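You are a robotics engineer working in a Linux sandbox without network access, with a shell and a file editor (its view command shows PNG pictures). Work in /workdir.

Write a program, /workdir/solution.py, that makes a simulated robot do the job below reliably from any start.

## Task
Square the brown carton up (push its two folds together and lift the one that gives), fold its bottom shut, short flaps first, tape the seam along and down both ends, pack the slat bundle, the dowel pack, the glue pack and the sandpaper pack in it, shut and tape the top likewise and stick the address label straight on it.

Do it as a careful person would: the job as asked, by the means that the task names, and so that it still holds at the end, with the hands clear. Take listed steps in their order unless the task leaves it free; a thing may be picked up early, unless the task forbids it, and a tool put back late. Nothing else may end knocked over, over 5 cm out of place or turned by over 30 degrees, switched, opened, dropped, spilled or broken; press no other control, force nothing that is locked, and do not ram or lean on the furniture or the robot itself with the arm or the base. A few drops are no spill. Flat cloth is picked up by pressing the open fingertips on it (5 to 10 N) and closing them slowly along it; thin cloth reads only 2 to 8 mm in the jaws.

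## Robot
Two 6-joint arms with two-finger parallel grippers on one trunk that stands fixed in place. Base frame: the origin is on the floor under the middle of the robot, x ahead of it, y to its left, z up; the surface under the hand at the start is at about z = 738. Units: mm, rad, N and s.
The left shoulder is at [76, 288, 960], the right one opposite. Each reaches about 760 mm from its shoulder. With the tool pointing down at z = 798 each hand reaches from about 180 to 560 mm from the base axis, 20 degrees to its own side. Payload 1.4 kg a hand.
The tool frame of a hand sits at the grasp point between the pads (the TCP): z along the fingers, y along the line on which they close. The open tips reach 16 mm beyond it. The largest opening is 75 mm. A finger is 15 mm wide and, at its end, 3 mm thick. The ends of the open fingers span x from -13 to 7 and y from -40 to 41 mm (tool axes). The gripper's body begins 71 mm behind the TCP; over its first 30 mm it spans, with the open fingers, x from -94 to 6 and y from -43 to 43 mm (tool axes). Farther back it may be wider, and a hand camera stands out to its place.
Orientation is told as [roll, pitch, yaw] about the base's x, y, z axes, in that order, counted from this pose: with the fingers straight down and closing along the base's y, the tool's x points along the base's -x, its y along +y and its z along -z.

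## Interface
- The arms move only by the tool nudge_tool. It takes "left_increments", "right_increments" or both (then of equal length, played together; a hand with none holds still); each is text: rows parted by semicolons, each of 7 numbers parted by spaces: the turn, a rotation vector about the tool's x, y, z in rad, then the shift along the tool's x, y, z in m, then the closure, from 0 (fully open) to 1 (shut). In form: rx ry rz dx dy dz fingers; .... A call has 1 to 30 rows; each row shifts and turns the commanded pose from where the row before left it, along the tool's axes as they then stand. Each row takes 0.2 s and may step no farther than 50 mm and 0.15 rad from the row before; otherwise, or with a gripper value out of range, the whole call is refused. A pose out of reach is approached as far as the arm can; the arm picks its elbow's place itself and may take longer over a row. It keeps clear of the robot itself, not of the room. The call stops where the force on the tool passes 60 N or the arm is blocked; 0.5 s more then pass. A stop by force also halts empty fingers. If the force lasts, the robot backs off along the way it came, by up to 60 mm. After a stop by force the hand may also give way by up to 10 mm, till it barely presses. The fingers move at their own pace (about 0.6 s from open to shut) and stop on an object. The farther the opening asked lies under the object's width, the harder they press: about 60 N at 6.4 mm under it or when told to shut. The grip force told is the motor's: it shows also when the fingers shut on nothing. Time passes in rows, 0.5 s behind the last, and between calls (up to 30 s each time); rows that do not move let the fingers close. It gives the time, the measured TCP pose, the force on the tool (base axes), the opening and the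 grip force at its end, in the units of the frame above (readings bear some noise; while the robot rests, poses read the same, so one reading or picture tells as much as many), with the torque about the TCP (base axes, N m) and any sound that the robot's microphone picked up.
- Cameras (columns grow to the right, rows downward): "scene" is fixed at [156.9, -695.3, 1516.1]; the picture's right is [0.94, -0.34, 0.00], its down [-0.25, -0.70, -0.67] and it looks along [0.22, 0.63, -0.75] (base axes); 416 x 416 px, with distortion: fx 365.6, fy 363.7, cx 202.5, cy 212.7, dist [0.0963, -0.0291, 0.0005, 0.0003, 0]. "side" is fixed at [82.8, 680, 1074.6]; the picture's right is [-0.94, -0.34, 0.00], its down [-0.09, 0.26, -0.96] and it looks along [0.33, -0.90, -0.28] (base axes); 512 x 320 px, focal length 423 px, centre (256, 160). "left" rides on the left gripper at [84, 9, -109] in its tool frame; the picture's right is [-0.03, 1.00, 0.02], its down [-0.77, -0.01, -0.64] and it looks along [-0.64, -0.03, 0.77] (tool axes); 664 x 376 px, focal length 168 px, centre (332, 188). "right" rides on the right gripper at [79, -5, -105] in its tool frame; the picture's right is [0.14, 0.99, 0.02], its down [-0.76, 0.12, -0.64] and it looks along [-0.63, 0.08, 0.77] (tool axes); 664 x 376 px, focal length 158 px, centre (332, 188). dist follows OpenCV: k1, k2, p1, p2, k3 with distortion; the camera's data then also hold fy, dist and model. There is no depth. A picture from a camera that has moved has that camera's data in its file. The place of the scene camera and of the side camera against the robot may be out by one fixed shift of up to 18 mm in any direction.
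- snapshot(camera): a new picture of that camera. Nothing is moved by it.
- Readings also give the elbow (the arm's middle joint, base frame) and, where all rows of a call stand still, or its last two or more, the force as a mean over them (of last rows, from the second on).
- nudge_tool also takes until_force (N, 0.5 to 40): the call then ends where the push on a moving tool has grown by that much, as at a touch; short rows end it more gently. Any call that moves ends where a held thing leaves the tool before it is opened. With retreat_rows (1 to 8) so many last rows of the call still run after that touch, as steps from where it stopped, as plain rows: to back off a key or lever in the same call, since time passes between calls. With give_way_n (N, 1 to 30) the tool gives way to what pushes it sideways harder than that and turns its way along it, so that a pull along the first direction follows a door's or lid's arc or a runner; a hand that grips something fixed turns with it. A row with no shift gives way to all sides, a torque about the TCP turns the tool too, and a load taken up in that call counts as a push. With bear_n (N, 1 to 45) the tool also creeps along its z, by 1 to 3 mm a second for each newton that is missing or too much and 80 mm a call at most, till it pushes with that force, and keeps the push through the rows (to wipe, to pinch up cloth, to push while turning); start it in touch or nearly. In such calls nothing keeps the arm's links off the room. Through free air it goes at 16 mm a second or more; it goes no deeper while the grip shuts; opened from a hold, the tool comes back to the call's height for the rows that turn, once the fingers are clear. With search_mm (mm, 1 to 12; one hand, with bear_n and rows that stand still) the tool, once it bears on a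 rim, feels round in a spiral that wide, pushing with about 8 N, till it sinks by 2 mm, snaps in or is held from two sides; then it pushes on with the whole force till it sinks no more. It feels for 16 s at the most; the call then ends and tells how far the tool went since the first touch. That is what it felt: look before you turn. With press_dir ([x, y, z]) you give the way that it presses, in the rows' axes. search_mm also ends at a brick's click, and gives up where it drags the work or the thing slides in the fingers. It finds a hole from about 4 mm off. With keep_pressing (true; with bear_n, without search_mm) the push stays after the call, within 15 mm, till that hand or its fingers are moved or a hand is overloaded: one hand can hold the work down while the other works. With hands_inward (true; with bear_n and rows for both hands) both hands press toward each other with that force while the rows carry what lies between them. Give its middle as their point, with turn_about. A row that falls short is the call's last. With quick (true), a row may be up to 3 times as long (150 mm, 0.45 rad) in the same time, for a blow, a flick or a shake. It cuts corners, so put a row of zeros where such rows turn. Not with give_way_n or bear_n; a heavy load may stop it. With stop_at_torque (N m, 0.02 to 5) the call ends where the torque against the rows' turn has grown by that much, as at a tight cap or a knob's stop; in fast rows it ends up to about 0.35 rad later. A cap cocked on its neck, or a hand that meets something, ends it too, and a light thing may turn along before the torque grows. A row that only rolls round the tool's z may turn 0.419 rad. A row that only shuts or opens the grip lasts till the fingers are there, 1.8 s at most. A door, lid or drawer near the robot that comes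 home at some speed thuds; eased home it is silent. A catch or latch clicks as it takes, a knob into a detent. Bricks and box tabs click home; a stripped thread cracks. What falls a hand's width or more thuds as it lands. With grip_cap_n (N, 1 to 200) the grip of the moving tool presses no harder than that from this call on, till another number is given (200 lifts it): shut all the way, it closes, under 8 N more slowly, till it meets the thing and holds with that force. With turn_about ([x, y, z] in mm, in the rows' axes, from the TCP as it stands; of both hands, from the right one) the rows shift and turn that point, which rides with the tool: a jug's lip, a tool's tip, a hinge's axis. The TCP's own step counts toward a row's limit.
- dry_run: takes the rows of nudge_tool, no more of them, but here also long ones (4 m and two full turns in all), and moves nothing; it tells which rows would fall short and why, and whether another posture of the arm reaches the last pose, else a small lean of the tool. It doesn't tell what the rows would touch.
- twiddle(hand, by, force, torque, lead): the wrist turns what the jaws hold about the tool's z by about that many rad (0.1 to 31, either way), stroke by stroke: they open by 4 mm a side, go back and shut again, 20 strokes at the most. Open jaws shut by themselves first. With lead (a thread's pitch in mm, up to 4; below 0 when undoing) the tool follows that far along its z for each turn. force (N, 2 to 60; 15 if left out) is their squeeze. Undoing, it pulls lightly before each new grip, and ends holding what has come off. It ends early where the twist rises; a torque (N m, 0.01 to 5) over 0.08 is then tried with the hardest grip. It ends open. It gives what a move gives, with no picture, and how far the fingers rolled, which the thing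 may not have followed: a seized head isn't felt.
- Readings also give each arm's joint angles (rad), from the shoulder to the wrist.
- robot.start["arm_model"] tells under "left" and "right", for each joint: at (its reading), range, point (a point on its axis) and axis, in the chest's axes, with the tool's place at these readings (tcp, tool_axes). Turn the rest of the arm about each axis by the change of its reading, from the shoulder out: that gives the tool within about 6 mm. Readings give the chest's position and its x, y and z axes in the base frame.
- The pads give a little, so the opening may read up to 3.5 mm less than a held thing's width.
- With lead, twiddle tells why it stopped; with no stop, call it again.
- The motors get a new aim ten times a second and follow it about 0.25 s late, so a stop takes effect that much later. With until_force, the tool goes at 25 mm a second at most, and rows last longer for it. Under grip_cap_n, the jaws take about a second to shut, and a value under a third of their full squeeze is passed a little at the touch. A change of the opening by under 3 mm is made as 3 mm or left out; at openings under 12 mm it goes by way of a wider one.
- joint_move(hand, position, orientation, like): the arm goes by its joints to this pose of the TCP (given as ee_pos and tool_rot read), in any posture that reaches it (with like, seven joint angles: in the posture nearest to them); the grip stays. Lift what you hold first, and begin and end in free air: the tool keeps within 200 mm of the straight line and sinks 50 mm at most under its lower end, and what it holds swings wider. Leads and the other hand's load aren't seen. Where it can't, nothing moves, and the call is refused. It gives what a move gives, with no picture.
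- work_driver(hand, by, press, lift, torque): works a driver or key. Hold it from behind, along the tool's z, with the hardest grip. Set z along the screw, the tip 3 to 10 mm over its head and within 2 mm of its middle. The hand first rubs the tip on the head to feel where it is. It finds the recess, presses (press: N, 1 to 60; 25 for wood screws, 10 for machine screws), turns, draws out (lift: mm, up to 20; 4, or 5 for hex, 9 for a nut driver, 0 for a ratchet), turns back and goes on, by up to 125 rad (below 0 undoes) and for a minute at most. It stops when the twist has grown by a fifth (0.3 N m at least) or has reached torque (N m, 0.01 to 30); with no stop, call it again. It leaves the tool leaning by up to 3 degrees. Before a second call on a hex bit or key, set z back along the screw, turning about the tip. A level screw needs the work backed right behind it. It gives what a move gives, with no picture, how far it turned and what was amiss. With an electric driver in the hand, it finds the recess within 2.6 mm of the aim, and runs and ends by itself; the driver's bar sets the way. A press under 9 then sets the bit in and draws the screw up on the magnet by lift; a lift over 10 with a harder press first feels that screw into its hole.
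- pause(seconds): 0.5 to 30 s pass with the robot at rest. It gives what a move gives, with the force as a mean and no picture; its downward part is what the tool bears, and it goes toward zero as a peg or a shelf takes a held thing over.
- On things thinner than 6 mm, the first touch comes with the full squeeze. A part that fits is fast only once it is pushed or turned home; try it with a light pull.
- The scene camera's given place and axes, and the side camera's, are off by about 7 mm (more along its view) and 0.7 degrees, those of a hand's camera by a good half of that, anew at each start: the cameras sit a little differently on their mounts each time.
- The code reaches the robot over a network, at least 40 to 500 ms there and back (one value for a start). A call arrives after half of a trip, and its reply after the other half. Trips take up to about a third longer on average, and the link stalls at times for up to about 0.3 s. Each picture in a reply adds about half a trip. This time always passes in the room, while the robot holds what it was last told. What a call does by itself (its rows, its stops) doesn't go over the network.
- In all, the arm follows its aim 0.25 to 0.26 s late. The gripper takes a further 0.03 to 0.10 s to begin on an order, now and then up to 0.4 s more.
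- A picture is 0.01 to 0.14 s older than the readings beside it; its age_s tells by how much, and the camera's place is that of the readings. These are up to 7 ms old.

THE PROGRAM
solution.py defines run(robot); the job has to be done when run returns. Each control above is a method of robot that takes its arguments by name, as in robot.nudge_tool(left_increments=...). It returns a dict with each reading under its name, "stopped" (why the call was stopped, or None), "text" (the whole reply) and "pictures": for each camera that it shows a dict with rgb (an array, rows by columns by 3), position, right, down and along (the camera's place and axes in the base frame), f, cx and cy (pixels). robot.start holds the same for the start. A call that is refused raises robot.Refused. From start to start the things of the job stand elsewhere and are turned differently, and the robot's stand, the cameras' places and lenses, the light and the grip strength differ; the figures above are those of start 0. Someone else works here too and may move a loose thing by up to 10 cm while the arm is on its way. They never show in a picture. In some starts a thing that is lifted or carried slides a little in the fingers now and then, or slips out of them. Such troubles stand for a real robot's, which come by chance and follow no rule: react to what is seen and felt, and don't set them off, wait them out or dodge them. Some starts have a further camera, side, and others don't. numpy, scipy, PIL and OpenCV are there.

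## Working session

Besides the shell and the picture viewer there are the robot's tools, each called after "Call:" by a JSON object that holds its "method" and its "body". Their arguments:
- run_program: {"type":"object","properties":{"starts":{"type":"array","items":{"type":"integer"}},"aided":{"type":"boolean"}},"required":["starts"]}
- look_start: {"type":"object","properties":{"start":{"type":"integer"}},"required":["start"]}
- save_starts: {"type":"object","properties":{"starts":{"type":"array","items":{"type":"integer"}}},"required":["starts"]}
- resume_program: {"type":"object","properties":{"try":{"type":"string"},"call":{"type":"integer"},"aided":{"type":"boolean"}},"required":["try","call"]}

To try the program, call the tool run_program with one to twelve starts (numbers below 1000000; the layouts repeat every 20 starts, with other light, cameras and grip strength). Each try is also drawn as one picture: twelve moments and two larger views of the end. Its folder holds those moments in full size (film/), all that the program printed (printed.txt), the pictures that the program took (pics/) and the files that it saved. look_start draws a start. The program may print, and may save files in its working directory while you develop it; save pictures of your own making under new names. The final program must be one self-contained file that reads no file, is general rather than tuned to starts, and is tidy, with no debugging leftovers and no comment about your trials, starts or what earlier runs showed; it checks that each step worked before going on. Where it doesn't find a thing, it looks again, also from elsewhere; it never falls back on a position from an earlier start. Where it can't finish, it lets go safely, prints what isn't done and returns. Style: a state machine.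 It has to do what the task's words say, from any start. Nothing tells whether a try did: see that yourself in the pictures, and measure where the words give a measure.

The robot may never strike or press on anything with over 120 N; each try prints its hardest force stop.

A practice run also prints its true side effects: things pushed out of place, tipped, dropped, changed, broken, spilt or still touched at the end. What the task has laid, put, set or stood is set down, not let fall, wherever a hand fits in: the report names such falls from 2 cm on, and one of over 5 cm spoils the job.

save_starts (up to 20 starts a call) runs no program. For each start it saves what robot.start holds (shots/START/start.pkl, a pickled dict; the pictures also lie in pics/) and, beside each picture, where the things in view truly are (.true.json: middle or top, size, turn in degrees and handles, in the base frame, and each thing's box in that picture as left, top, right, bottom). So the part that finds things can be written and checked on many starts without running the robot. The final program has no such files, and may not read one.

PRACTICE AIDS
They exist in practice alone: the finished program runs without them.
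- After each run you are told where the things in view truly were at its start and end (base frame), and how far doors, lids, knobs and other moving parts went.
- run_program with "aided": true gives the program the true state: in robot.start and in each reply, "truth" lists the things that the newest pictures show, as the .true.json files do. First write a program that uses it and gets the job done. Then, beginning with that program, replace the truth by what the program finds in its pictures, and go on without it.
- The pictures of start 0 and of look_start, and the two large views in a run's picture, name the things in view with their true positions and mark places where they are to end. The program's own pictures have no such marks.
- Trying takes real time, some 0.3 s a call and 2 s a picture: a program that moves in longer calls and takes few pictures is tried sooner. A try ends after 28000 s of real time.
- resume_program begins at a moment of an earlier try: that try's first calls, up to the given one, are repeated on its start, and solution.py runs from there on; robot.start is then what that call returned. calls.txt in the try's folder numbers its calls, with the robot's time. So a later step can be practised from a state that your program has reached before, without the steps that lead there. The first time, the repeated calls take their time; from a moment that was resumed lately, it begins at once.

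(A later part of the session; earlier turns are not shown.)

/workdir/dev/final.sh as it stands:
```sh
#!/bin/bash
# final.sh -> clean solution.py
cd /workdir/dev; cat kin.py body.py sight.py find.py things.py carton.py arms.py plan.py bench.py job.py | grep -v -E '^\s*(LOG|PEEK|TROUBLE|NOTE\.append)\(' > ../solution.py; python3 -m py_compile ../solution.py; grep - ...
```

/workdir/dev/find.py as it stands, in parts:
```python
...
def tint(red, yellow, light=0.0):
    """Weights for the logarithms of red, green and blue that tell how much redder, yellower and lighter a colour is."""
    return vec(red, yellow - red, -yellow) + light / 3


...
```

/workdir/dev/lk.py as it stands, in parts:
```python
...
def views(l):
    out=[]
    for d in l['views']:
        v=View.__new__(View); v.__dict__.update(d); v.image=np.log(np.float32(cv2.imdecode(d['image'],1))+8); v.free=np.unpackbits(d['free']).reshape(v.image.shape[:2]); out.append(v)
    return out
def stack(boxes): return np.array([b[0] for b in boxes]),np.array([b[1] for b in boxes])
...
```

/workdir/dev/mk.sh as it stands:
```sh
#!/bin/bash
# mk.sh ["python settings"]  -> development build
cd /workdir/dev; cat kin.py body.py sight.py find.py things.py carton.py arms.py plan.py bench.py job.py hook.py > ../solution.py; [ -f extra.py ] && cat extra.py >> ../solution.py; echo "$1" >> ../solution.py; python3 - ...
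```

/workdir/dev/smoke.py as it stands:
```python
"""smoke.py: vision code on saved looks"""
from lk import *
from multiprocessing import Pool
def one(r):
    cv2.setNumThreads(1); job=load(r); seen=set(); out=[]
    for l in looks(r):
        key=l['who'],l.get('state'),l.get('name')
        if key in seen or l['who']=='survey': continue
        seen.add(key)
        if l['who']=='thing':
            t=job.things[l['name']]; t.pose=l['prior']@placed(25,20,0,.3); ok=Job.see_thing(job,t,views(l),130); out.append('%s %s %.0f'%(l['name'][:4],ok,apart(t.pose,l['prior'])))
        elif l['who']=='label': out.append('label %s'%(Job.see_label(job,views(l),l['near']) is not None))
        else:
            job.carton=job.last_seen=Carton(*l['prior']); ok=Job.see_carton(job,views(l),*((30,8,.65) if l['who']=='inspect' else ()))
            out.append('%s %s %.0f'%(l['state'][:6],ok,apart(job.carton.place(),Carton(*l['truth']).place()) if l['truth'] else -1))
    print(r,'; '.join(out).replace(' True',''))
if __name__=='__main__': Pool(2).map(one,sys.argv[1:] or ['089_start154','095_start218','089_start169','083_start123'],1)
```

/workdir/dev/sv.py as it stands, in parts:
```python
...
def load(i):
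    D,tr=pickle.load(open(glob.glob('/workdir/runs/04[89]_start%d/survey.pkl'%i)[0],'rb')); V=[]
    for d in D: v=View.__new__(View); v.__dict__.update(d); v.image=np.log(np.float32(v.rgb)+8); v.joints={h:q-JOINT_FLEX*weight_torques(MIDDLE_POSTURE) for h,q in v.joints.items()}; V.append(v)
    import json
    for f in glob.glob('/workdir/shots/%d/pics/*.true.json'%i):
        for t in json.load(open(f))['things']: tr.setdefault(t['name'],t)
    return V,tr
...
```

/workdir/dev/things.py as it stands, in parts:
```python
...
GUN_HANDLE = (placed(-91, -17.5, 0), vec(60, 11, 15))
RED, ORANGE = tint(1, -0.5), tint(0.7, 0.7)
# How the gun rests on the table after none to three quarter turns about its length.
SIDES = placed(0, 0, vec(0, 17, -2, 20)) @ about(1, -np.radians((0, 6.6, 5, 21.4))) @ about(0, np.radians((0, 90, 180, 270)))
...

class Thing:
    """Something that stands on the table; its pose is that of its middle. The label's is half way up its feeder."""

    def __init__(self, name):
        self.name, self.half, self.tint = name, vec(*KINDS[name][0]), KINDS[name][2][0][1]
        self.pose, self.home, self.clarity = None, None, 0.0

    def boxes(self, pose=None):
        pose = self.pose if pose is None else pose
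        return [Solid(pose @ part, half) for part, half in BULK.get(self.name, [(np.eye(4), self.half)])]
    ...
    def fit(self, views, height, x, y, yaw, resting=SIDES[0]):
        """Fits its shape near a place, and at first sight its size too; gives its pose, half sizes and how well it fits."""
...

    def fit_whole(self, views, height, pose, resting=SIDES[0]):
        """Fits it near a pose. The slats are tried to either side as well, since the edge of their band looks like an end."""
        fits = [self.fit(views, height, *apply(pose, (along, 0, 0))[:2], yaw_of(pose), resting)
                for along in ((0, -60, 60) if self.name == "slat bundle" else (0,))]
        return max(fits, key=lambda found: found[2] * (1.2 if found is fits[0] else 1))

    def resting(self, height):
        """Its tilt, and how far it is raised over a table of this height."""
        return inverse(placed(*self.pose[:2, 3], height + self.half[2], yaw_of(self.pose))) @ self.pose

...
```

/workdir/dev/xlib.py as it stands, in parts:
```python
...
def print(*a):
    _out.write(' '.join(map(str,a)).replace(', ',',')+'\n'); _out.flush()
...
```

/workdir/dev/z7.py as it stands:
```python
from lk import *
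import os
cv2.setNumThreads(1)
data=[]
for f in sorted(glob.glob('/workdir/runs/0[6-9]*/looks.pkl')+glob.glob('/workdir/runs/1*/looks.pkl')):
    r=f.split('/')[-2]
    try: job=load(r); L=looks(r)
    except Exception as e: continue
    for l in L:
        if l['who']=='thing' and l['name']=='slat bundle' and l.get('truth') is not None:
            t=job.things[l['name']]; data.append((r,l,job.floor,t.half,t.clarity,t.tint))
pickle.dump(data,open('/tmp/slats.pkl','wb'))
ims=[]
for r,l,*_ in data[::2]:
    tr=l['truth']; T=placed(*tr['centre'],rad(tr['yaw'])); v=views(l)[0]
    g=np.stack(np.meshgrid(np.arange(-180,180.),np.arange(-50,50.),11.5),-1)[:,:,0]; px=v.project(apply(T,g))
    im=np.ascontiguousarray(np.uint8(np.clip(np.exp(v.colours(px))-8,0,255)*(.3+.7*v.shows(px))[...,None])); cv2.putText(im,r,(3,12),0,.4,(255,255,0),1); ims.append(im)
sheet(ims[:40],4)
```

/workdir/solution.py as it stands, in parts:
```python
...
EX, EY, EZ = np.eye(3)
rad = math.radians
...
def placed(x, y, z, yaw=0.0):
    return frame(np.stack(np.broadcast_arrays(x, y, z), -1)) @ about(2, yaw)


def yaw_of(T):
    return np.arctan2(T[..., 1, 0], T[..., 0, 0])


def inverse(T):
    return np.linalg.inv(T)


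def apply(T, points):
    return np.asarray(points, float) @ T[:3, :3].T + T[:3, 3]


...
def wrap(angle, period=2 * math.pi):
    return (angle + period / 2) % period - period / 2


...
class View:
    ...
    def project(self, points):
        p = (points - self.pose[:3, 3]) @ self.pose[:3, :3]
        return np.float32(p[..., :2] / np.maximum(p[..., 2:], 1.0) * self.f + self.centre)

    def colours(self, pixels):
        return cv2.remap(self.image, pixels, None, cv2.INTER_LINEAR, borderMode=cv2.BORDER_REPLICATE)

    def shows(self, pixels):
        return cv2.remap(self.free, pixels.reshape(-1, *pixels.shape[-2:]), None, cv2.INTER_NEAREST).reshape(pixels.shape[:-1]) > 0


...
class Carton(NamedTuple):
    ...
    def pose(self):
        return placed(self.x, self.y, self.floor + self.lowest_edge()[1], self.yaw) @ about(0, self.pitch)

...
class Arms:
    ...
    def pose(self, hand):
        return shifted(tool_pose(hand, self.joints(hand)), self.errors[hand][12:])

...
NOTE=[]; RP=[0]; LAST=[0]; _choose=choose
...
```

View /workdir/pics/z.png

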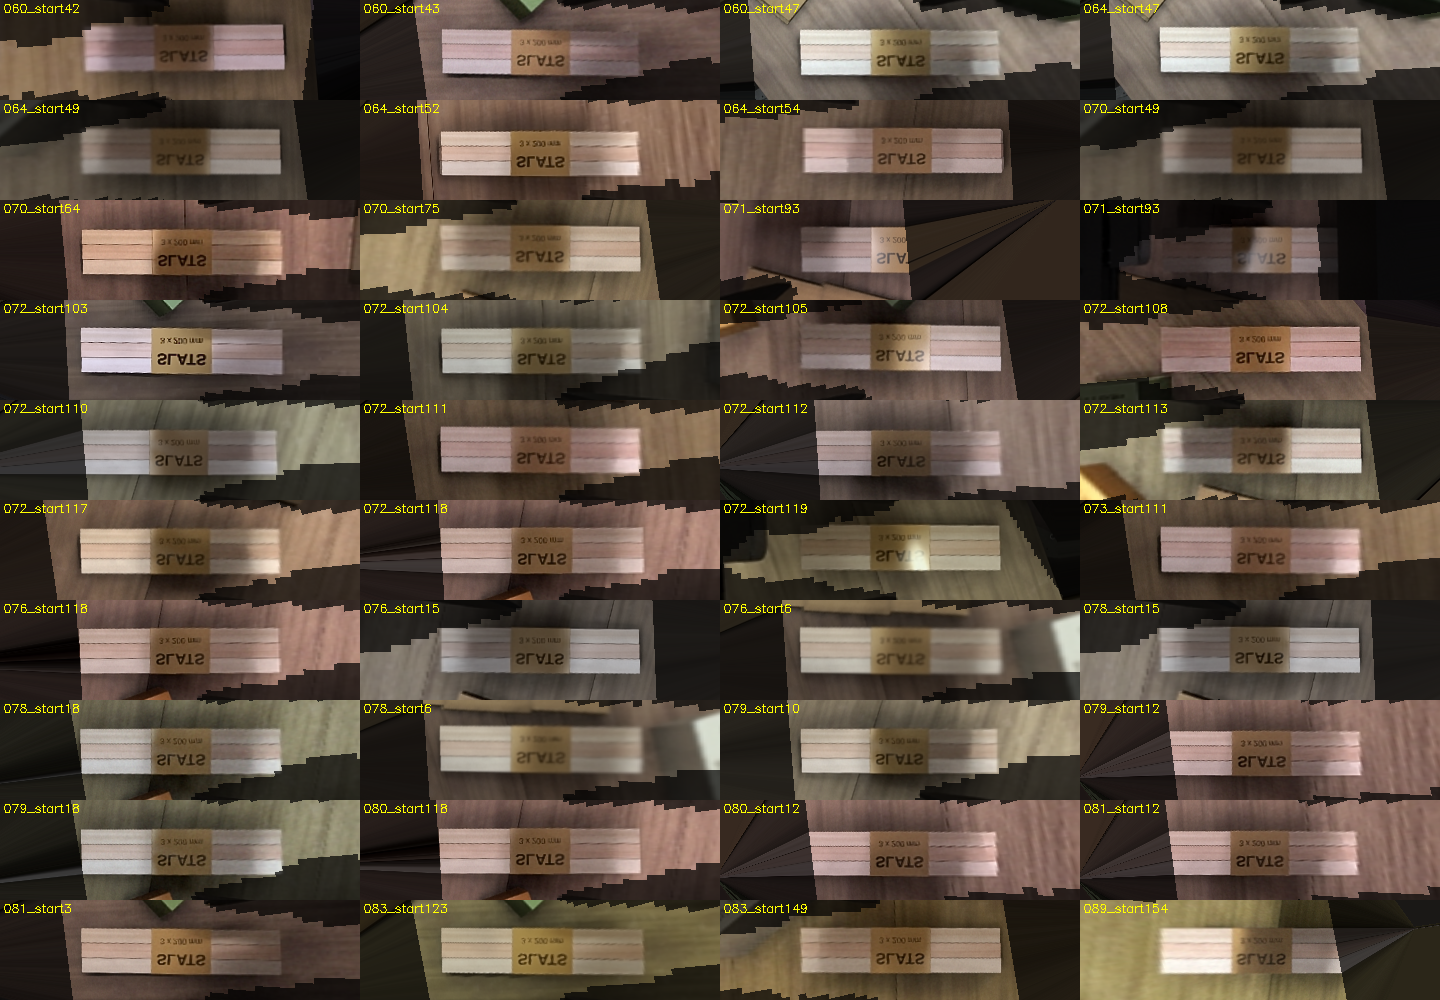

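```bash
cd /workdir/dev; cat /tmp/fk.out; grep -n "def tint" -A6 find.py; python3 - <<'E'
s=open('things.py').read()
a=s.index("    def fit_whole"); b=s.index("    def resting(self")
s=s[:a]+'''    def fit_whole(self, views, height, pose, resting=SIDES[0]):
        """Fits it near a pose. The outline of the slats fits at many places along them, so their band has to tell where their middle is."""
        found = self.fit(views, height, *pose[:2, 3], yaw_of(pose), resting)
        along = band_along(found[0] @ placed(0, 0, self.half[2]), views) if self.name == "slat bundle" else 0
        return self.fit(views, height, *apply(found[0], along * EX)[:2], yaw_of(found[0])) if abs(along) > 10 else found

'''+s[b:]
s=s.replace('''class Thing:
''','''def band_along(top, views):
    """Where along the x of this pose the views show a band, 60 mm long, that is yellower than what lies to either side; else 0."""
    alongs, scores = np.arange(-160, 161, 4), 0.0
    points = apply(top, np.stack(np.meshgrid(alongs, range(-15, 16, 5), 0), -1)[:, :, 0])
    for view in views:
        pixels = view.project(points)
        shown = np.convolve(view.shows(pixels).all(0), np.ones(7), "same") == 7
        rise = shown * np.convolve(np.median(view.colours(pixels) @ YELLOW, 0), (1, 1, 1, 0, -1, -1, -1), "same") / 3
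        scores = scores + np.minimum(np.roll(rise, 7), -np.roll(rise, -8))
    NOTE.append("band %.2f" % scores.max())
    return alongs[scores.argmax()] + 2 if scores.max() > 0.1 else 0


class Thing:
''')
s=s.replace("RED, ORANGE = tint(1, -0.5), tint(0.7, 0.7)","RED, ORANGE, YELLOW = tint(1, -0.5), tint(0.7, 0.7), tint(0.4, 1)")
open('things.py','w').write(s)
E
./mk.sh "TROUBLES=30"
cat > z6.py <<'E'
from lk import *
from multiprocessing import Pool
import solution
D=pickle.load(open('/tmp/slats.pkl','rb'))
def one(i):
    cv2.setNumThreads(1)
    r,l,floor,half,clarity,tn=D[i]
    t=Thing('slat bundle'); t.half,t.clarity,t.tint=half,clarity,tn; V=views(l); tr=l['truth']
    T=placed(*tr['centre'],rad(tr['yaw'])); o=[]; b=[]
    for a in (-80,-40,0,40,80):
        p,_,f=t.fit_whole(V,floor,T@placed(a,3,0,.05)); o.append((inverse(T)@p)[0,3]); b.append(solution.NOTE[-1][5:])
    return r,len(V),np.round(o),b
if __name__=='__main__':
    R=Pool(2).map(one,range(len(D)))
    for r in R:
        if np.abs(r[2]).max()>9: print(*r)
    print(sorted(float(r[3][2]) for r in R))
E
timeout 550 python3 z6.py
```

```text
21:def tint(red, yellow, light=0.0):
22-    """Weights for the logarithms of red, green and blue that tell how much redder, yellower and lighter a colour is."""
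23-    return vec(red, yellow - red, -yellow) + light / 3
24-
25-
26-OFFSETS = np.arange(-16, 17)
27-VIEW_PLAY = 2.0                         # mm by which a view may be out of place
060_start47 1 [0 0 0 1 101] ['0.33', '0.32', '0.33', '0.32', '0.00']
064_start47 1 [-0 -0 -0 0 90] ['0.33', '0.33', '0.31', '0.31', '0.00']
071_start93 1 [-87 -46 1 35 72] ['0.01', '0.01', '0.01', '0.00', '0.00']
071_start93 1 [-9 -10 -10 -9 -10] ['0.21', '0.21', '0.20', '0.21', '0.20']
072_start119 1 [-95 -72 -0 69 70] ['0.04', '0.02', '0.03', '0.05', '0.04']
072_start119 1 [-96 -44 -2 -2 68] ['0.06', '0.06', '0.08', '0.08', '0.05']
089_start154 1 [9 9 8 12 9] ['0.24', '0.24', '0.23', '0.23', '0.24']
[0.01, 0.03, 0.08, 0.15, 0.2, 0.21, 0.22, 0.22, 0.23, 0.23, 0.23, 0.23, 0.24, 0.24, 0.24, 0.24, 0.24, 0.25, 0.25, 0.25, 0.25, 0.25, 0.25, 0.25, 0.26, 0.26, 0.26, 0.26, 0.26, 0.26, 0.26, 0.26, 0.26, 0.27, 0.27, 0.27, 0.27, 0.27, 0.27, 0.27, 0.27, 0.27, 0.28, 0.28, 0.28, 0.28, 0.28, 0.28, 0.29, 0.29, 0.29, 0.29, 0.29, 0.29, 0.29, 0.3, 0.3, 0.3, 0.3, 0.31, 0.31, 0.31, 0.31, 0.32, 0.32, 0.32, 0.33, 0.33, 0.33, 0.33, 0.33, 0.33, 0.33, 0.34, 0.34, 0.35, 0.35, 0.35, 0.36, 0.36, 0.38, 0.38, 0.4, 0.4]
```

```bash
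cd /workdir/dev; pgrep -af fake.py | head -3; cat /tmp/fk.out; ls -la /tmp/fake/*/places.pkl | wc -l; cat z4.py
```

```text
8
from rv import *
np.set_printoptions(precision=1,suppress=True,linewidth=170)
job,view,ns=surveyed('104_start296',2); E=job.arms.errors; sl=job.things['slat bundle']; ims=[]
tool=lambda v:frame(E[v.hand][12:])@tool_pose(v.hand,v.joints[v.hand]+E[v.hand][:6])
c,q=Carton(385,0,job.floor,rad(-65),other_flaps=SQUARE).fit([view(n,75).place(E) for n in (611,613)],60,20); print(show(c),q)
v=view(616,70).place(E); T=tool(v); ax=T[:3,0]*(1,1,0)
best=max((sl.fit([v],job.floor,*(T[:3,3]+s*unit(ax))[:2],math.atan2(ax[1],ax[0])) for s in range(-70,71,14)),key=lambda f:f[2]); print('on table',xyy(best[0]),best[2],'tool in slat',(inverse(best[0])@T)[:3,3],(inverse(best[0])@T)[:3,2])
print([(int((inverse(f[0])@T)[0,3]),round(float(f[2]),2)) for f in (sl.fit([v],job.floor,*(T[:3,3]+s*unit(ax))[:2],math.atan2(ax[1],ax[0])) for s in range(-70,71,14))])
def draw(v,sets):
    im=np.ascontiguousarray(raw(v,664))
    for boxes,col in sets:
        poses,halves=stack(boxes); b,_,u=edge_points(halves,6); P=np.einsum('nab,nb->na',poses[b,:3,:3],halves[b]*u)+poses[b,:3,3]
        for p in v.project(P): cv2.circle(im,tuple(int(a) for a in p.clip(-999,999)),1,col,-1)
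    return im[:300,130:530]
ims.append(draw(v,[([(best[0],sl.half)],(0,255,0))]))
grip=inverse(best[0])@shifted(T,-55*EZ); v2,v3,v4=view(622,45).place(E),view(623,75).place(E),view(628,59).place(E); P=tool(v2)@inverse(grip)
print('slat in carton',(inverse(c.place())@P)[:3,3],(inverse(c.place())@P)[:3,0],'tool',(inverse(c.place())@tool(v2))[:3,3],(inverse(c.place())@tool(v2))[:3,2],'down',(inverse(c.place())@tool(v4))[:3,3],(inverse(c.place())@tool(v4))[:3,2])
print(show(c.fit([v2,v3],10,0)[0]))
ims+=[draw(w,[([(P,sl.half)],(0,255,0))]) for w in (v2,v3)]; sheet(ims,3)
```

```bash
cd /workdir/dev; ls ../runs/104_start296/ ../runs/104_start296/pics 2>&1 | head; for i in $(seq 55); do pgrep -f fake.py >/dev/null || break; sleep 10; done; cat /tmp/fk.out
```

```text
ls: cannot access '../runs/104_start296/pics': No such file or directory
../runs/104_start296/:
calls.txt
film.png
printed.txt
solution.py
7 == withdraw call 712 t 0 cpu 51 lim 3 DONE
14 == withdraw call 717 t 0 cpu 64 lim 2 DONE
crease a flap 160/14; push it along 229/13; fold the flaps 180/10; pin the label 20/25; pack the slat bundle 99/32; tape the seam 80/17; take the label 20/20; move the slat bundle 100/30; pack the glue pack 99/32; press the label down 20/36; move the glue pack 94/31; turn the carton over 20/32; move the carton 196/14; move the dowel pack 95/17; move the sandpaper pack 85/35; pack the sandpaper pack 99/35; pack the dowel pack 98/20; move the tape gun 29/8; 
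```

```bash
cd /workdir/dev; grep -n -i -B3 -A1 "lim" /tmp/fake/14/out.txt | head -40; grep -l "move the tape gun.* 8$" /tmp/fake/*/out.txt; grep -n "slack\|tape gun" /tmp/fake/14/out.txt | head
```

```text
66-== ready_gun call 236 t 0 cpu 24
67-     slack 0 20
68-   238 plan move the tape gun 42 r az36 tilt38 cam[-6 8 0]
69:   >> 243 !! limit right [-2.16, 0.83, 1.43, 1.52, 1.32, -1.3]
70:   >> 244 !! limit right [-1.86, 0.76, 1.35, 1.52, 1.38, -1.32]
71-== ready_gun call 250 t 0 cpu 25
67:     slack 0 20
68:   238 plan move the tape gun 42 r az36 tilt38 cam[-6 8 0]
231:     slack 0 108
232:   659 plan move the tape gun 56 r az100 tilt21 cam[-6 -8 -2]
```

```bash
cd /workdir/dev; M=25 timeout 560 python3 g4.py "range(20)" "range(1)" 2>&1 | tail -24
```

```text
Counter({2: 7, 1: 6, 0: 4, 3: 3})
```

```bash
cd /workdir/dev; cat g4.py; sed -n 60,80p /tmp/fake/14/out.txt; sed -n 1,8p /tmp/fake/14/out.txt; grep -n "limit" fake.py; grep -n "band_along" things.py
```

```text
"""fake test of recovering the gun: g4.py "[layouts]" n"""
from dbg import *
from multiprocessing import Pool
def one(a):
    lay,k=a
    st=pickle.load(open('/tmp/fake/%d/states.pkl'%lay,'rb')); cs=[c for c in sorted(st) if pickle.loads(st[c])['state']=='tape']
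    job=load(lay,cs[k%4]); gun=job.things['tape gun']; gun.home=gun.home if gun.home is not None else gun.pose; rng=np.random.default_rng(k+100*lay); out=[]; S.LOG=lambda *a:out.append(' '.join(map(str,a))); S.print=lambda *a:None
    lean=S.leaning; S.leaning=lambda h,T,*a,**k:T
    side=rng.choice([0,0,0,2,2,3,1,4]); rest=SIDES[side] if side<4 else placed(0,0,33)@about(0,-SQUARE); end=apply(job.carton.place(),(260,0,0))
    while True:
        c=gun.pose[:2,3]+rng.uniform(0,1)*(end[:2]-gun.pose[:2,3])+rng.normal(size=2)*60
        p=placed(*c,gun.pose[2,3],rng.uniform(-3.1,3.1) if rng.random()<.3 else rad(rng.uniform(20,150)))@rest
        if job.is_free(gun,p,margin=-12) and job.is_free(gun,p,margin=-12)!=job.is_free(gun,p,margin=int(os.environ.get("M",900))) and job.on_table(p[:3,3],30): break
    gun.pose=p; state=job.ready_gun; job.visits.clear(); job.setbacks.clear(); t=time.process_time(); seq=[]
    try:
        while state==job.ready_gun and len(seq)<8: state=job.advance(state); seq.append('%d%s'%(side_of(gun.pose),xyy(gun.pose)))
    except Exception: out.append('CRASH '+traceback.format_exc()[-400:])
    bad=[o[:400] for o in out if 'TROUBLE' in o or 'CRASH' in o]
    if bad or state!=job.tape or len(sys.argv)>3: print(lay,k,side,xyy(p),'>',*seq[:-1],state.__name__,'%.0fs'%(time.process_time()-t),[re.sub(r'.*gun( over)? (\d+).*',r'\2',o) for o in out if ' plan ' in o],*bad,'lim%d'%sum('!!' in o for o in out),flush=True)
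    return len(seq)-1
if __name__=='__main__': print(Counter(Pool(2,maxtasksperchild=1).map(one,[(l,k) for l in eval(sys.argv[1]) for k in eval(sys.argv[2])],1)))
== fold_long call 226 t 0 cpu 23
   226 plan fold the flaps 27 l az-98 tilt50 cam[-3 -6 7] r az14 tilt60 cam[2 -10 0]
     push 58 F2.0 -> 58 r62 slid 0
     push 75 F2.9 -> 74 r62 slid 0
     push 91 F3.8 -> 90 r62 slid 0
== fold_long call 236 t 0 cpu 24
== ready_gun call 236 t 0 cpu 24
     slack 0 20
   238 plan move the tape gun 42 r az36 tilt38 cam[-6 8 0]
   >> 243 !! limit right [-2.16, 0.83, 1.43, 1.52, 1.32, -1.3]
   >> 244 !! limit right [-1.86, 0.76, 1.35, 1.52, 1.38, -1.32]
== ready_gun call 250 t 0 cpu 25
== tape call 252 t 0 cpu 25
   252 plan tape the seam 17 l az-65 tilt36 cam[-3 7 -6] r az25 tilt80 cam[-2 -1 -10]
     roll (165, -65) [165 -0 -65] [0 0 0] [-72 -0 4]
     roll (140, -65) [140 -0 -65] [0 0 0] [-72 -0 4]
     roll (137, -65) [137 -0 -65] [0 0 0] [-72 -0 4]
     roll (137, -32) [137 -0 -32] [0 0 0] [-72 -0 4]
     roll (137, -4) [137 -0 -4] [0 0 0] [-72 -0 4]
     roll (143, 8) [143 -0 8] [0 0 0] [-72 -0 4]
     roll (140, 36) [140 -0 36] [0 0 0] [-72 -0 4]
== survey call 0 t 0 cpu 0
== choose_places call 14 t 0 cpu 1
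   floor 734.1 C(200 -220 y-120 p90 s88|0 0 0 0) flat(380 0 y-90) work(380 -10 y-65) facing(380 -10 y-88) gun(400 -340 y-124)
== clear_space call 14 t 0 cpu 2
   14 plan move the slat bundle 45 l az-38 tilt30 cam[-7 5 -5]
== clear_space call 25 t 0 cpu 2
   25 plan move the dowel pack 66 r az0 tilt0 cam[3 -10 0]
== clear_space call 36 t 0 cpu 4
27:                    if m<.025: text='!! limit %s %s'%(h,np.round(q,2).tolist())
41:        if mg<.02 and sys._getframe(2).f_code.co_name!='raise_to': m.LOG('!! limit',h,np.round(q,2).tolist())
93:def band_along(top, views):
141:        along = band_along(found[0] @ placed(0, 0, self.half[2]), views) if self.name == "slat bundle" else 0
```

```bash
cd /workdir/dev; timeout 500 python3 smoke.py 2>&1 | tail -4; ./final.sh; python3 tidy.py; cp ../solution.py clean_105.py
```

```text
089_start154 slat 7; sand 2; glue 3; dowe 1; lay_ou 11; recove 3
089_start169 slat 20; sand 3; glue 2; lay_ou 4; lay_ou 2; dowe 6; recove 0
083_start123 slat 2; glue 3; dowe 2; lay_ou 2; lay_ou 2; sand 2; recove 1
095_start218 slat 2; sand 2; glue 21; recove 4; lay_ou 3; lay_ou 3; dowe 5; square 2; square False 3; stand_ 5; stand_ 3; fold_s 2; fold_s 2
2674 ../solution.py
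unused def run 2670
import contextlib 16 4
import copy 17 6
import itertools 18 13
import math 19 55
import re 20 1
import Counter 21 2
import NamedTuple 22 4
import cv2 24 26
import np 25 562
import cdist 26 2
import Rotation 27 5
unused local match_marks 391 ['skip']
no doc misses 445
no doc trace 529
no doc __init__ 929
no doc play 988
no doc __init__ 1201
no doc see_carton 1339
no doc pick 1539
no doc survey 1715
no doc choose_places 1730
no doc carry_aside 1777
no doc rake 1809
173
```

```bash
cd /workdir/dev; cat > z8.py <<'E'
from lk import *
from multiprocessing import Pool
import solution
D=pickle.load(open('/tmp/slats.pkl','rb'))
def one(i):
    cv2.setNumThreads(1)
    r,l,floor,half,clarity,tn=D[i]
    t=Thing('slat bundle'); t.half,t.clarity,t.tint=half,clarity,tn; V=views(l); tr=l['truth']
    T=placed(*tr['centre'],rad(tr['yaw'])); o=[]; rng=np.random.default_rng(i)
    for k in range(6):
        d=rng.uniform(-1,1,3)*(70,35,.35)
        p,_,f=t.fit_whole(V,floor,T@placed(d[0],d[1],0,d[2])); e=inverse(T)@p; o.append((e[0,3],e[1,3],np.degrees(wrap(yaw_of(e),math.pi)),f/clarity))
    return o
if __name__=='__main__':
    R=np.concatenate(Pool(2).map(one,range(len(D))))
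    ok=(np.abs(R[:,0])<13)&(np.abs(R[:,1])<8)&(np.abs(R[:,2])<5)
    print(len(R),ok.sum(),'wrong accepted',(~ok&(R[:,3]>.7)).sum()); np.set_printoptions(precision=2,suppress=True); print(R[~ok&(R[:,3]>.7)])
E
./mk.sh "TROUBLES=30"; timeout 500 python3 z8.py
```

```text
504 337 wrong accepted 12
[[-46.77  -0.48  -0.39   0.89]
 [ 48.05  46.28  -0.73   1.13]
 [  3.60 -10.40   5.68   0.85]
 [ 67.96  47.59  -0.99   0.71]
 [ -2.18   9.59   6.28   0.78]
 [ 69.65  -2.86   0.18   0.78]
 [ 69.58  -2.59   0.32   0.79]
 [ -0.83  -9.81   5.97   0.80]
 [-54.43  47.69   0.91   1.27]
 [-42.40  47.94   1.11   1.28]
 [-29.12  55.30   8.63   0.76]
 [  2.48 -10.58   5.94   0.81]]
```

```bash
cd /workdir/dev; ./final.sh; cmp ../solution.py clean_105.py && echo same; ls ../runs | tail -3
```

```text
2674 ../solution.py
same
104_start296
104_start298
104_start299
```

Call:
{"method": "run_program", "body": {"starts": [300,301,305,308,309,310,311,313,314,315,316,317]}}

```text
start 300: the program ran to its end; ended at 2094 s after 1061 calls; force stops 0; side effects: none; picture: runs/106_start300/film.png
truly, at the start (base frame, mm): brown carton middle [326.0, -129.0, 740.0], turned -94.0 degrees; slat bundle middle [342.0, 55.0, 750.0], turned -11.0 degrees; brown carton inside top [281.0, -125.0, 827.0], turned -94.0 degrees; dowel pack middle [316.0, 240.0, 754.0], turned -93.0 degrees; glue pack middle [571.0, -87.0, 755.0], turned 47.0 degrees; sandpaper pack middle [569.0, 123.0, 750.0], turned 93.0 degrees; address label middle [509.0, -488.0, 814.0], turned -94.0 degrees; brown carton left bottom flap middle [239.0, -87.0, 747.0], turned to 0.0 degrees (shut 90.0, open 0.0); brown carton left wall middle [328.0, -94.0, 747.0], turned to 2.0 degrees (shut 90.0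, open 0.0); brown carton back wall middle [313.0, -298.0, 750.0], turned to 178.0 degrees (shut 90.0, open 0.0); brown carton front bottom flap middle [232.0, -122.0, 740.0], turned to 0.0 degrees (shut 90.0, open 0.0); brown carton back top flap middle [407.0, -305.0, 750.0], turned to 0.0 degrees (shut 90.0, open 0.0); brown carton back bottom flap middle [219.0, -291.0, 750.0], turned to 0.0 degrees (shut 90.0, open 0.0); brown carton right wall middle [310.0, -333.0, 743.0], turned to 2.0 degrees (shut 90.0, open 0.0); brown carton left top flap middle [418.0, -100.0, 747.0], turned to 0.0 degrees (shut 90.0, open 0.0); brown carton right top flap middle [400.0, -340.0, 743.0], turned to -0.0 degrees (shut 90.0, open 0.0)
truly, at the end (base frame, mm): brown carton middle [452.0, 29.0, 791.0], turned -61.0 degrees; slat bundle middle [406.0, 3.0, 757.0], turned 119.0 degrees; brown carton inside top [376.0, -13.0, 746.0], turned -61.0 degrees; dowel pack middle [339.0, -12.0, 760.0], turned 116.0 degrees; glue pack middle [407.0, 4.0, 786.0], turned 119.0 degrees; sandpaper pack middle [340.0, -14.0, 788.0], turned -64.0 degrees; address label middle [417.0, 5.0, 843.0], turned 29.0 degrees; red tape gun middle [291.0, -569.0, 767.0], turned -33.0 degrees; label feeder middle [535.0, -490.0, 776.0], turned -94.0 degrees; brown carton right top flap middle [414.0, -83.0, 838.0], turned to 89.8 degrees (shut 90.0, open 0.0); brown carton right wall middle [436.0, -120.0, 791.0], turned to 89.4 degrees (shut 90.0, open 0.0); brown carton left wall middle [317.0, 93.0, 791.0], turned to 89.4 degrees (shut 90.0, open 0.0); brown carton left top flap middle [339.0, 55.0, 838.0], turned to 89.8 degrees (shut 90.0, open 0.0); brown carton back top flap middle [339.0, -36.0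, 842.0], turned to 89.8 degrees (shut 90.0, open 0.0)
truly, parts that move: brown carton left bottom flap turns from 90 (shut) to 0 (open) degrees: 0 at the start, -0.6 to 159.2 on the way, 89.7 at the end; brown carton left wall turns from 90 (shut) to 0 (open) degrees: 2 at the start, 2 to 135 on the way, 89.4 at the end; brown carton back wall turns from 90 (shut) to 0 (open) degrees: 178 at the start, 45 to 178 on the way, 90.6 at the end; brown carton front bottom flap turns from 90 (shut) to 0 (open) degrees: 0 at the start, -3.7 to 90.4 on the way, 90 at the end; brown carton back top flap turns from 90 (shut) to 0 (open) degrees: 0 at the start, -21.8 to 90.3 on the way, 89.8 at the end; brown carton back bottom flap turns from 90 (shut) to 0 (open) degrees: 0 at the start, -23.1 to 90.4 on the way, 90 at the end; brown carton right wall turns from 90 (shut) to 0 (open) degrees: 2 at the start, 2 to 135 on the way, 89.4 at the end; brown carton left top flap turns from 90 (shut) to 0 (open) degrees: 0 at the start, 0 to 112.4 on the way, 89.8 at the end

start 301: the program ran to its end; ended at 2159 s after 972 calls; force stops 0; side effects: none; picture: runs/106_start301/film.png
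truly, at the start (base frame, mm): brown carton middle [365.0, 106.0, 750.0], turned -54.0 degrees; slat bundle middle [406.0, 437.0, 760.0], turned -125.0 degrees; brown carton inside top [329.0, 80.0, 836.0], turned -54.0 degrees; dowel pack middle [254.0, 376.0, 764.0], turned 35.0 degrees; glue pack middle [581.0, 242.0, 765.0], turned -59.0 degrees; sandpaper pack middle [598.0, 100.0, 760.0], turned 136.0 degrees; address label middle [758.0, -226.0, 823.0], turned -83.0 degrees; brown carton front bottom flap middle [289.0, 51.0, 750.0], turned to 0.0 degrees (shut 90.0, open 0.0); brown carton left bottom flap middle [272.0, 81.0, 757.0], turned to 0.0 degrees (shut 90.0, open 0.0); brown carton back bottom flap middle [390.0, -86.0, 760.0], turned to 0.0 degrees (shut 90.0, open 0.0); brown carton right bottom flap middle [413.0, -112.0, 753.0], turned to -0.0 degrees (shut 90.0, open 0.0); brown carton left wall middle [344.0, 135.0, 757.0], turned to 2.0 degrees (shut 90.0, open 0.0); brown carton back wall middle [465.0, -31.0, 760.0], turned to 178.0 degrees (shut 90.0, open 0.0); brown carton right wall middle [486.0, -59.0, 753.0], turned to 2.0 degrees (shut 90.0, open 0.0); brown carton left top flap middle [417.0, 188.0, 757.0], turned to 0.0 degrees (shut 90.0, open 0.0); brown carton front top flap middle [441.0, 162.0, 750.0], turned to 0.0 degrees (shut 90.0, open 0.0)
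truly, at the end (base frame, mm): brown carton middle [459.0, 31.0, 800.0], turned -70.0 degrees; slat bundle middle [408.0, 17.0, 767.0], turned -71.0 degrees; brown carton inside top [378.0, 1.0, 756.0], turned -70.0 degrees; dowel pack middle [344.0, 5.0, 770.0], turned 111.0 degrees; glue pack middle [405.0, 31.0, 796.0], turned 110.0 degrees; sandpaper pack middle [345.0, 9.0, 800.0], turned -70.0 degrees; address label middle [340.0, -11.0, 853.0], turned 20.0 degrees; red tape gun middle [520.0, -356.0, 777.0], turned -29.0 degrees; brown carton left wall middle [336.0, 114.0, 800.0], turned to 88.9 degrees (shut 90.0, open 0.0); brown carton right wall middle [420.0, -115.0, 800.0], turned to 88.9 degrees (shut 90.0, open 0.0); brown carton right top flap middle [405.0, -75.0, 847.0], turned to 89.9 degrees (shut 90.0, open 0.0); brown carton left top flap middle [351.0, 73.0, 847.0], turned to 89.9 degrees (shut 90.0, open 0.0)
truly, parts that move: brown carton front bottom flap turns from 90 (shut) to 0 (open) degrees: 0 at the start, -2 to 90.4 on the way, 90 at the end; brown carton left bottom flap turns from 90 (shut) to 0 (open) degrees: 0 at the start, 0 to 154.8 on the way, 89.7 at the end; brown carton back bottom flap turns from 90 (shut) to 0 (open) degrees: 0 at the start, -20.6 to 90.3 on the way, 90 at the end; brown carton right bottom flap turns from 90 (shut) to 0 (open) degrees: -0 at the start, -0 to 152.9 on the way, 89.7 at the end; brown carton left wall turns from 90 (shut) to 0 (open) degrees: 2 at the start, 2 to 135 on the way, 88.9 at the end; brown carton back wall turns from 90 (shut) to 0 (open) degrees: 178 at the start, 45 to 178 on the way, 91.1 at the end; brown carton right wall turns from 90 (shut) to 0 (open) degrees: 2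 at the start, 2 to 135 on the way, 88.9 at the end; brown carton left top flap turns from 90 (shut) to 0 (open) degrees: 0 at the start, 0 to 101.6 on the way, 89.9 at the end
pack: the sandpaper pack has moved

start 305: the program ran to its end; ended at 2186 s after 960 calls; force stops 0; side effects: none; picture: runs/106_start305/film.png
truly, at the start (base frame, mm): brown carton middle [253.0, 16.0, 743.0], turned -90.0 degrees; slat bundle middle [331.0, 262.0, 752.0], turned -170.0 degrees; brown carton inside top [208.0, 16.0, 829.0], turned -90.0 degrees; dowel pack middle [310.0, 343.0, 756.0], turned -34.0 degrees; glue pack middle [477.0, 31.0, 757.0], turned 16.0 degrees; sandpaper pack middle [522.0, 357.0, 752.0], turned -97.0 degrees; address label middle [512.0, -216.0, 816.0], turned -84.0 degrees; brown carton left wall middle [252.0, 51.0, 749.0], turned to 2.0 degrees (shut 90.0, open 0.0); brown carton back wall middle [253.0, -154.0, 752.0], turned to 178.0 degrees (shut 90.0, open 0.0); brown carton front top flap middle [346.0, 16.0, 743.0], turned to 0.0 degrees (shut 90.0, open 0.0); brown carton left top flap middle [342.0, 51.0, 749.0], turned to 0.0 degrees (shut 90.0, open 0.0); brown carton back top flap middle [347.0, -154.0, 752.0], turned to 0.0 degrees (shut 90.0, open 0.0); brown carton front bottom flap middle [159.0, 15.0, 743.0], turned to 0.0 degrees (shut 90.0, open 0.0); brown carton left bottom flap middle [162.0, 51.0, 749.0], turned to 0.0 degrees (shut 90.0, open 0.0); brown carton right wall middle [254.0, -189.0, 746.0], turned to 2.0 degrees (shut 90.0, open 0.0); brown carton back bottom flap middle [160.0, -154.0, 752.0], turned to 0.0 degrees (shut 90.0, open 0.0)
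truly, at the end (base frame, mm): brown carton middle [437.0, 73.0, 793.0], turned -65.0 degrees; slat bundle middle [389.0, 55.0, 760.0], turned -67.0 degrees; brown carton inside top [358.0, 37.0, 749.0], turned -65.0 degrees; dowel pack middle [319.0, 43.0, 762.0], turned 115.0 degrees; glue pack middle [382.0, 73.0, 787.0], turned 113.0 degrees; sandpaper pack middle [321.0, 42.0, 788.0], turned -66.0 degrees; address label middle [322.0, 26.0, 846.0], turned 25.0 degrees; red tape gun middle [490.0, -419.0, 770.0], turned 59.0 degrees; brown carton left top flap middle [325.0, 109.0, 840.0], turned to 89.8 degrees (shut 90.0, open 0.0); brown carton left wall middle [307.0, 149.0, 793.0], turned to 90.3 degrees (shut 90.0, open 0.0); label feeder middle [538.0, -213.0, 778.0], turned -84.0 degrees; brown carton front top flap middle [398.0, 55.0, 844.0], turned to 90.1 degrees (shut 90.0, open 0.0); brown carton right wall middle [409.0, -73.0, 793.0], turned to 90.3 degrees (shut 90.0, open 0.0); brown carton left bottom flap middle [325.0, 109.0, 746.0], turned to 89.7 degrees (shut 90.0, open 0.0); brown carton right top flap middle [391.0, -34.0, 840.0], turned to 89.8 degrees (shut 90.0, open 0.0)
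truly, parts that move: brown carton left wall turns from 90 (shut) to 0 (open) degrees: 2 at the start, 2 to 135 on the way, 90.3 at the end; brown carton back wall turns from 90 (shut) to 0 (open) degrees: 178 at the start, 45 to 178 on the way, 89.7 at the end; brown carton front top flap turns from 90 (shut) to 0 (open) degrees: 0 at the start, -0.9 to 90.3 on the way, 90.1 at the end; brown carton left top flap turns from 90 (shut) to 0 (open) degrees: 0 at the start, 0 to 111.3 on the way, 89.8 at the end; brown carton back top flap turns from 90 (shut) to 0 (open) degrees: 0 at the start, -19.4 to 90.3 on the way, 90.1 at the end; brown carton front bottom flap turns from 90 (shut) to 0 (open) degrees: 0 at the start, -1.3 to 90.4 on the way, 90 at the end; brown carton left bottom flap turns from 90 (shut) to 0 (open) degrees: 0 at the start, -0.5 to 159.3 on the way, 89.7 at the end; brown carton right wall turns from 90 (shut) to 0 (open) degrees: 2 at the start, 2 to 135 on the way, 90.3 at the end

start 308: the program ran to its end; ended at 1847 s after 972 calls; force stops 0; side effects: none; picture: runs/106_start308/film.png
truly, at the start (base frame, mm): brown carton middle [393.0, -45.0, 750.0], turned -98.0 degrees; slat bundle middle [360.0, 284.0, 760.0], turned -147.0 degrees; brown carton inside top [349.0, -39.0, 836.0], turned -98.0 degrees; dowel pack middle [520.0, 319.0, 764.0], turned -152.0 degrees; glue pack middle [586.0, 112.0, 765.0], turned -1.0 degrees; sandpaper pack middle [647.0, -147.0, 760.0], turned 96.0 degrees; address label middle [556.0, -415.0, 823.0], turned -98.0 degrees; red tape gun middle [358.0, -492.0, 777.0], turned -2.0 degrees; brown carton left bottom flap middle [309.0, 2.0, 757.0], turned to 0.0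 degrees (shut 90.0, open 0.0); brown carton left wall middle [398.0, -10.0, 757.0], turned to 2.0 degrees (shut 90.0, open 0.0); brown carton front bottom flap middle [300.0, -33.0, 750.0], turned to 0.0 degrees (shut 90.0, open 0.0); brown carton left top flap middle [487.0, -22.0, 757.0], turned to 0.0 degrees (shut 90.0, open 0.0); brown carton right bottom flap middle [277.0, -236.0, 753.0], turned to -0.0 degrees (shut 90.0, open 0.0); brown carton right wall middle [366.0, -248.0, 753.0], turned to 2.0 degrees (shut 90.0, open 0.0); brown carton front top flap middle [486.0, -57.0, 750.0], turned to 0.0 degrees (shut 90.0, open 0.0); brown carton back bottom flap middle [278.0, -201.0, 760.0], turned to 0.0 degrees (shut 90.0, open 0.0)
truly, at the end (base frame, mm): brown carton middle [459.0, 28.0, 800.0], turned -70.0 degrees; slat bundle middle [408.0, 16.0, 767.0], turned -70.0 degrees; brown carton inside top [378.0, -2.0, 756.0], turned -70.0 degrees; dowel pack middle [340.0, 8.0, 770.0], turned 111.0 degrees; glue pack middle [398.0, 34.0, 795.0], turned 110.0 degrees; sandpaper pack middle [348.0, -19.0, 795.0], turned 110.0 degrees; address label middle [343.0, -20.0, 853.0], turned 21.0 degrees; red tape gun middle [348.0, -495.0, 777.0], turned 3.0 degrees; label feeder middle [582.0, -418.0, 785.0], turned -98.0 degrees; brown carton right wall middle [421.0, -117.0, 800.0], turned to 89.5 degrees (shut 90.0, open 0.0); brown carton right top flap middle [405.0, -76.0, 847.0], turned to 89.8 degrees (shut 90.0, open 0.0); brown carton left wall middle [335.0, 112.0, 800.0], turned to 89.5 degrees (shut 90.0, open 0.0); brown carton left top flap middle [351.0, 71.0, 847.0], turned to 89.8 degrees (shut 90.0, open 0.0)
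truly, parts that move: brown carton left bottom flap turns from 90 (shut) to 0 (open) degrees: 0 at the start, 0 to 159.5 on the way, 89.7 at the end; brown carton left wall turns from 90 (shut) to 0 (open) degrees: 2 at the start, 2 to 135 on the way, 89.5 at the end; brown carton front bottom flap turns from 90 (shut) to 0 (open) degrees: 0 at the start, -1.8 to 90.5 on the way, 90 at the end; brown carton left top flap turns from 90 (shut) to 0 (open) degrees: 0 at the start, 0 to 109.8 on the way, 89.8 at the end; brown carton right bottom flap turns from 90 (shut) to 0 (open) degrees: -0 at the start, -0.8 to 153.3 on the way, 89.7 at the end; brown carton right wall turns from 90 (shut) to 0 (open) degrees: 2 at the start, 2 to 135 on the way, 89.5 at the end; brown carton front top flap turns from 90 (shut) to 0 (open) degrees: 0 at the start, -0.7 to 90.3 on the way, 90.1 at the end; brown carton back bottom flap turns from 90 (shut) to 0 (open) degrees: 0 at the start, -20.5 to 90.3 on the way, 90 at the end

start 309: the program ran to its end; ended at 1859 s after 956 calls; force stops 0; side effects: none; picture: runs/106_start309/film.png
truly, at the start (base frame, mm): brown carton middle [412.0, -93.0, 738.0], turned -84.0 degrees; slat bundle middle [380.0, 155.0, 748.0], turned 173.0 degrees; brown carton inside top [367.0, -98.0, 825.0], turned -84.0 degrees; dowel pack middle [625.0, -21.0, 754.0], turned -53.0 degrees; glue pack middle [542.0, 182.0, 755.0], turned -47.0 degrees; sandpaper pack middle [424.0, 291.0, 750.0], turned -135.0 degrees; address label middle [603.0, -431.0, 812.0], turned -123.0 degrees; brown carton front bottom flap middle [319.0, -104.0, 738.0], turned to 0.0 degrees (shut 90.0, open 0.0); brown carton left bottom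 flap middle [319.0, -69.0, 745.0], turned to 0.0 degrees (shut 90.0, open 0.0); brown carton back bottom flap middle [337.0, -273.0, 748.0], turned to 0.0 degrees (shut 90.0, open 0.0); brown carton left wall middle [408.0, -59.0, 745.0], turned to 2.0 degrees (shut 90.0, open 0.0); brown carton back wall middle [431.0, -262.0, 748.0], turned to 178.0 degrees (shut 90.0, open 0.0); brown carton left top flap middle [497.0, -49.0, 745.0], turned to 0.0 degrees (shut 90.0, open 0.0); brown carton front top flap middle [505.0, -83.0, 738.0], turned to 0.0 degrees (shut 90.0, open 0.0); brown carton back top flap middle [524.0, -252.0, 748.0], turned to 0.0 degrees (shut 90.0, open 0.0); red tape gun middle [315.0, -515.0, 766.0], turned 58.0 degrees
truly, at the end (base frame, mm): brown carton middle [454.0, 24.0, 789.0], turned -68.0 degrees; slat bundle middle [404.0, 4.0, 756.0], turned -68.0 degrees; brown carton inside top [373.0, -9.0, 744.0], turned -68.0 degrees; dowel pack middle [351.0, -42.0, 760.0], turned -66.0 degrees; glue pack middle [405.0, 24.0, 786.0], turned 110.0 degrees; sandpaper pack middle [347.0, -14.0, 789.0], turned -67.0 degrees; address label middle [342.0, -20.0, 842.0], turned 22.0 degrees; red tape gun middle [319.0, -525.0, 766.0], turned 59.0 degrees; label feeder middle [624.0, -446.0, 774.0], turned -123.0 degrees; brown carton right top flap middle [402.0, -82.0, 836.0], turned to 89.8 degrees (shut 90.0, open 0.0); brown carton right wall middle [418.0, -122.0, 789.0], turned to 89.8 degrees (shut 90.0, open 0.0); brown carton left wall middle [328.0, 104.0, 789.0], turned to 89.8 degrees (shut 90.0, open 0.0); brown carton left top flap middle [344.0, 64.0, 836.0], turned to 89.7 degrees (shut 90.0, open 0.0)
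truly, parts that move: brown carton front bottom flap turns from 90 (shut) to 0 (open) degrees: 0 at the start, -2.8 to 90.3 on the way, 90 at the end; brown carton left bottom flap turns from 90 (shut) to 0 (open) degrees: 0 at the start, 0 to 151.1 on the way, 89.7 at the end; brown carton back bottom flap turns from 90 (shut) to 0 (open) degrees: 0 at the start, -22.4 to 90.3 on the way, 90 at the end; brown carton left wall turns from 90 (shut) to 0 (open) degrees: 2 at the start, 2 to 135 on the way, 89.8 at the end; brown carton back wall turns from 90 (shut) to 0 (open) degrees: 178 at the start, 45 to 178 on the way, 90.2 at the end; brown carton left top flap turns from 90 (shut) to 0 (open) degrees: 0 at the start, 0 to 102.7 on the way, 89.7 at the end; brown carton front top flap turns from 90 (shut) to 0 (open) degrees: 0 at the start, -1.3 to 90.3 on the way, 90 at the end; brown carton back top flap turns from 90 (shut) to 0 (open) degrees: 0 at the start, -21.7 to 90.3 on the way, 89.9 at the end

start 310: the program ran to its end; ended at 1858 s after 1008 calls; force stops 0; side effects: none; picture: runs/106_start310/film.png
truly, at the start (base frame, mm): brown carton middle [406.0, -8.0, 736.0], turned -103.0 degrees; slat bundle middle [471.0, 187.0, 746.0], turned -24.0 degrees; brown carton inside top [362.0, 2.0, 822.0], turned -103.0 degrees; dowel pack middle [700.0, 215.0, 750.0], turned -110.0 degrees; glue pack middle [446.0, 395.0, 752.0], turned -4.0 degrees; sandpaper pack middle [502.0, 302.0, 746.0], turned -26.0 degrees; address label middle [609.0, -264.0, 809.0], turned -83.0 degrees; brown carton back bottom flap middle [276.0, -152.0, 746.0], turned to 0.0 degrees (shut 90.0, open 0.0); brown carton back wall middle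 [368.0, -173.0, 746.0], turned to 178.0 degrees (shut 90.0, open 0.0); brown carton front bottom flap middle [314.0, 13.0, 736.0], turned to 0.0 degrees (shut 90.0, open 0.0); brown carton left bottom flap middle [326.0, 47.0, 743.0], turned to 0.0 degrees (shut 90.0, open 0.0); brown carton left wall middle [413.0, 27.0, 743.0], turned to 2.0 degrees (shut 90.0, open 0.0); brown carton back top flap middle [459.0, -194.0, 746.0], turned to 0.0 degrees (shut 90.0, open 0.0); brown carton front top flap middle [497.0, -28.0, 736.0], turned to 0.0 degrees (shut 90.0, open 0.0); brown carton left top flap middle [501.0, 7.0, 743.0], turned to 0.0 degrees (shut 90.0, open 0.0); red tape gun middle [394.0, -423.0, 763.0], turned 23.0 degrees
truly, at the end (base frame, mm): brown carton middle [457.0, 32.0, 786.0], turned -66.0 degrees; slat bundle middle [405.0, 18.0, 753.0], turned 114.0 degrees; brown carton inside top [378.0, -3.0, 742.0], turned -66.0 degrees; dowel pack middle [335.0, 1.0, 757.0], turned 111.0 degrees; glue pack middle [399.0, 34.0, 782.0], turned 114.0 degrees; sandpaper pack middle [341.0, -1.0, 785.0], turned -66.0 degrees; address label middle [344.0, -18.0, 839.0], turned 25.0 degrees; red tape gun middle [384.0, -419.0, 763.0], turned 31.0 degrees; brown carton right top flap middle [409.0, -75.0, 833.0], turned to 89.9 degrees (shut 90.0, open 0.0); brown carton right wall middle [427.0, -114.0, 786.0], turned to 89.9 degrees (shut 90.0, open 0.0); brown carton left wall middle [328.0, 109.0, 786.0], turned to 89.9 degrees (shut 90.0, open 0.0); brown carton left top flap middle [346.0, 69.0, 833.0], turned to 89.9 degrees (shut 90.0, open 0.0); label feeder middle [635.0, -261.0, 771.0], turned -83.0 degrees
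truly, parts that move: brown carton back bottom flap turns from 90 (shut) to 0 (open) degrees: 0 at the start, -22.5 to 90.3 on the way, 90 at the end; brown carton back wall turns from 90 (shut) to 0 (open) degrees: 178 at the start, 45 to 178 on the way, 90.1 at the end; brown carton front bottom flap turns from 90 (shut) to 0 (open) degrees: 0 at the start, -3.2 to 90.5 on the way, 90 at the end; brown carton left bottom flap turns from 90 (shut) to 0 (open) degrees: 0 at the start, 0 to 159 on the way, 89.7 at the end; brown carton left wall turns from 90 (shut) to 0 (open) degrees: 2 at the start, 2 to 135 on the way, 89.9 at the end; brown carton back top flap turns from 90 (shut) to 0 (open) degrees: 0 at the start, -20.5 to 90.3 on the way, 90.1 at the end; brown carton front top flap turns from 90 (shut) to 0 (open) degrees: 0 at the start, -1.3 to 90.3 on the way, 90.1 at the end; brown carton left top flap turns from 90 (shut) to 0 (open) degrees: 0 at the start, -0.9 to 111.7 on the way, 89.9 at the end
clear space: the move ended early: stopped in row 5 (left hand): the held thing left the tool; the commanded pose is now the measured one
pack: the move ended early: stopped in row 7 (left hand): the held thing left the tool; the commanded pose is now the measured one

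start 311: the program ran to its end; ended at 1886 s after 999 calls; force stops 0; side effects: none; picture: runs/106_start311/film.png
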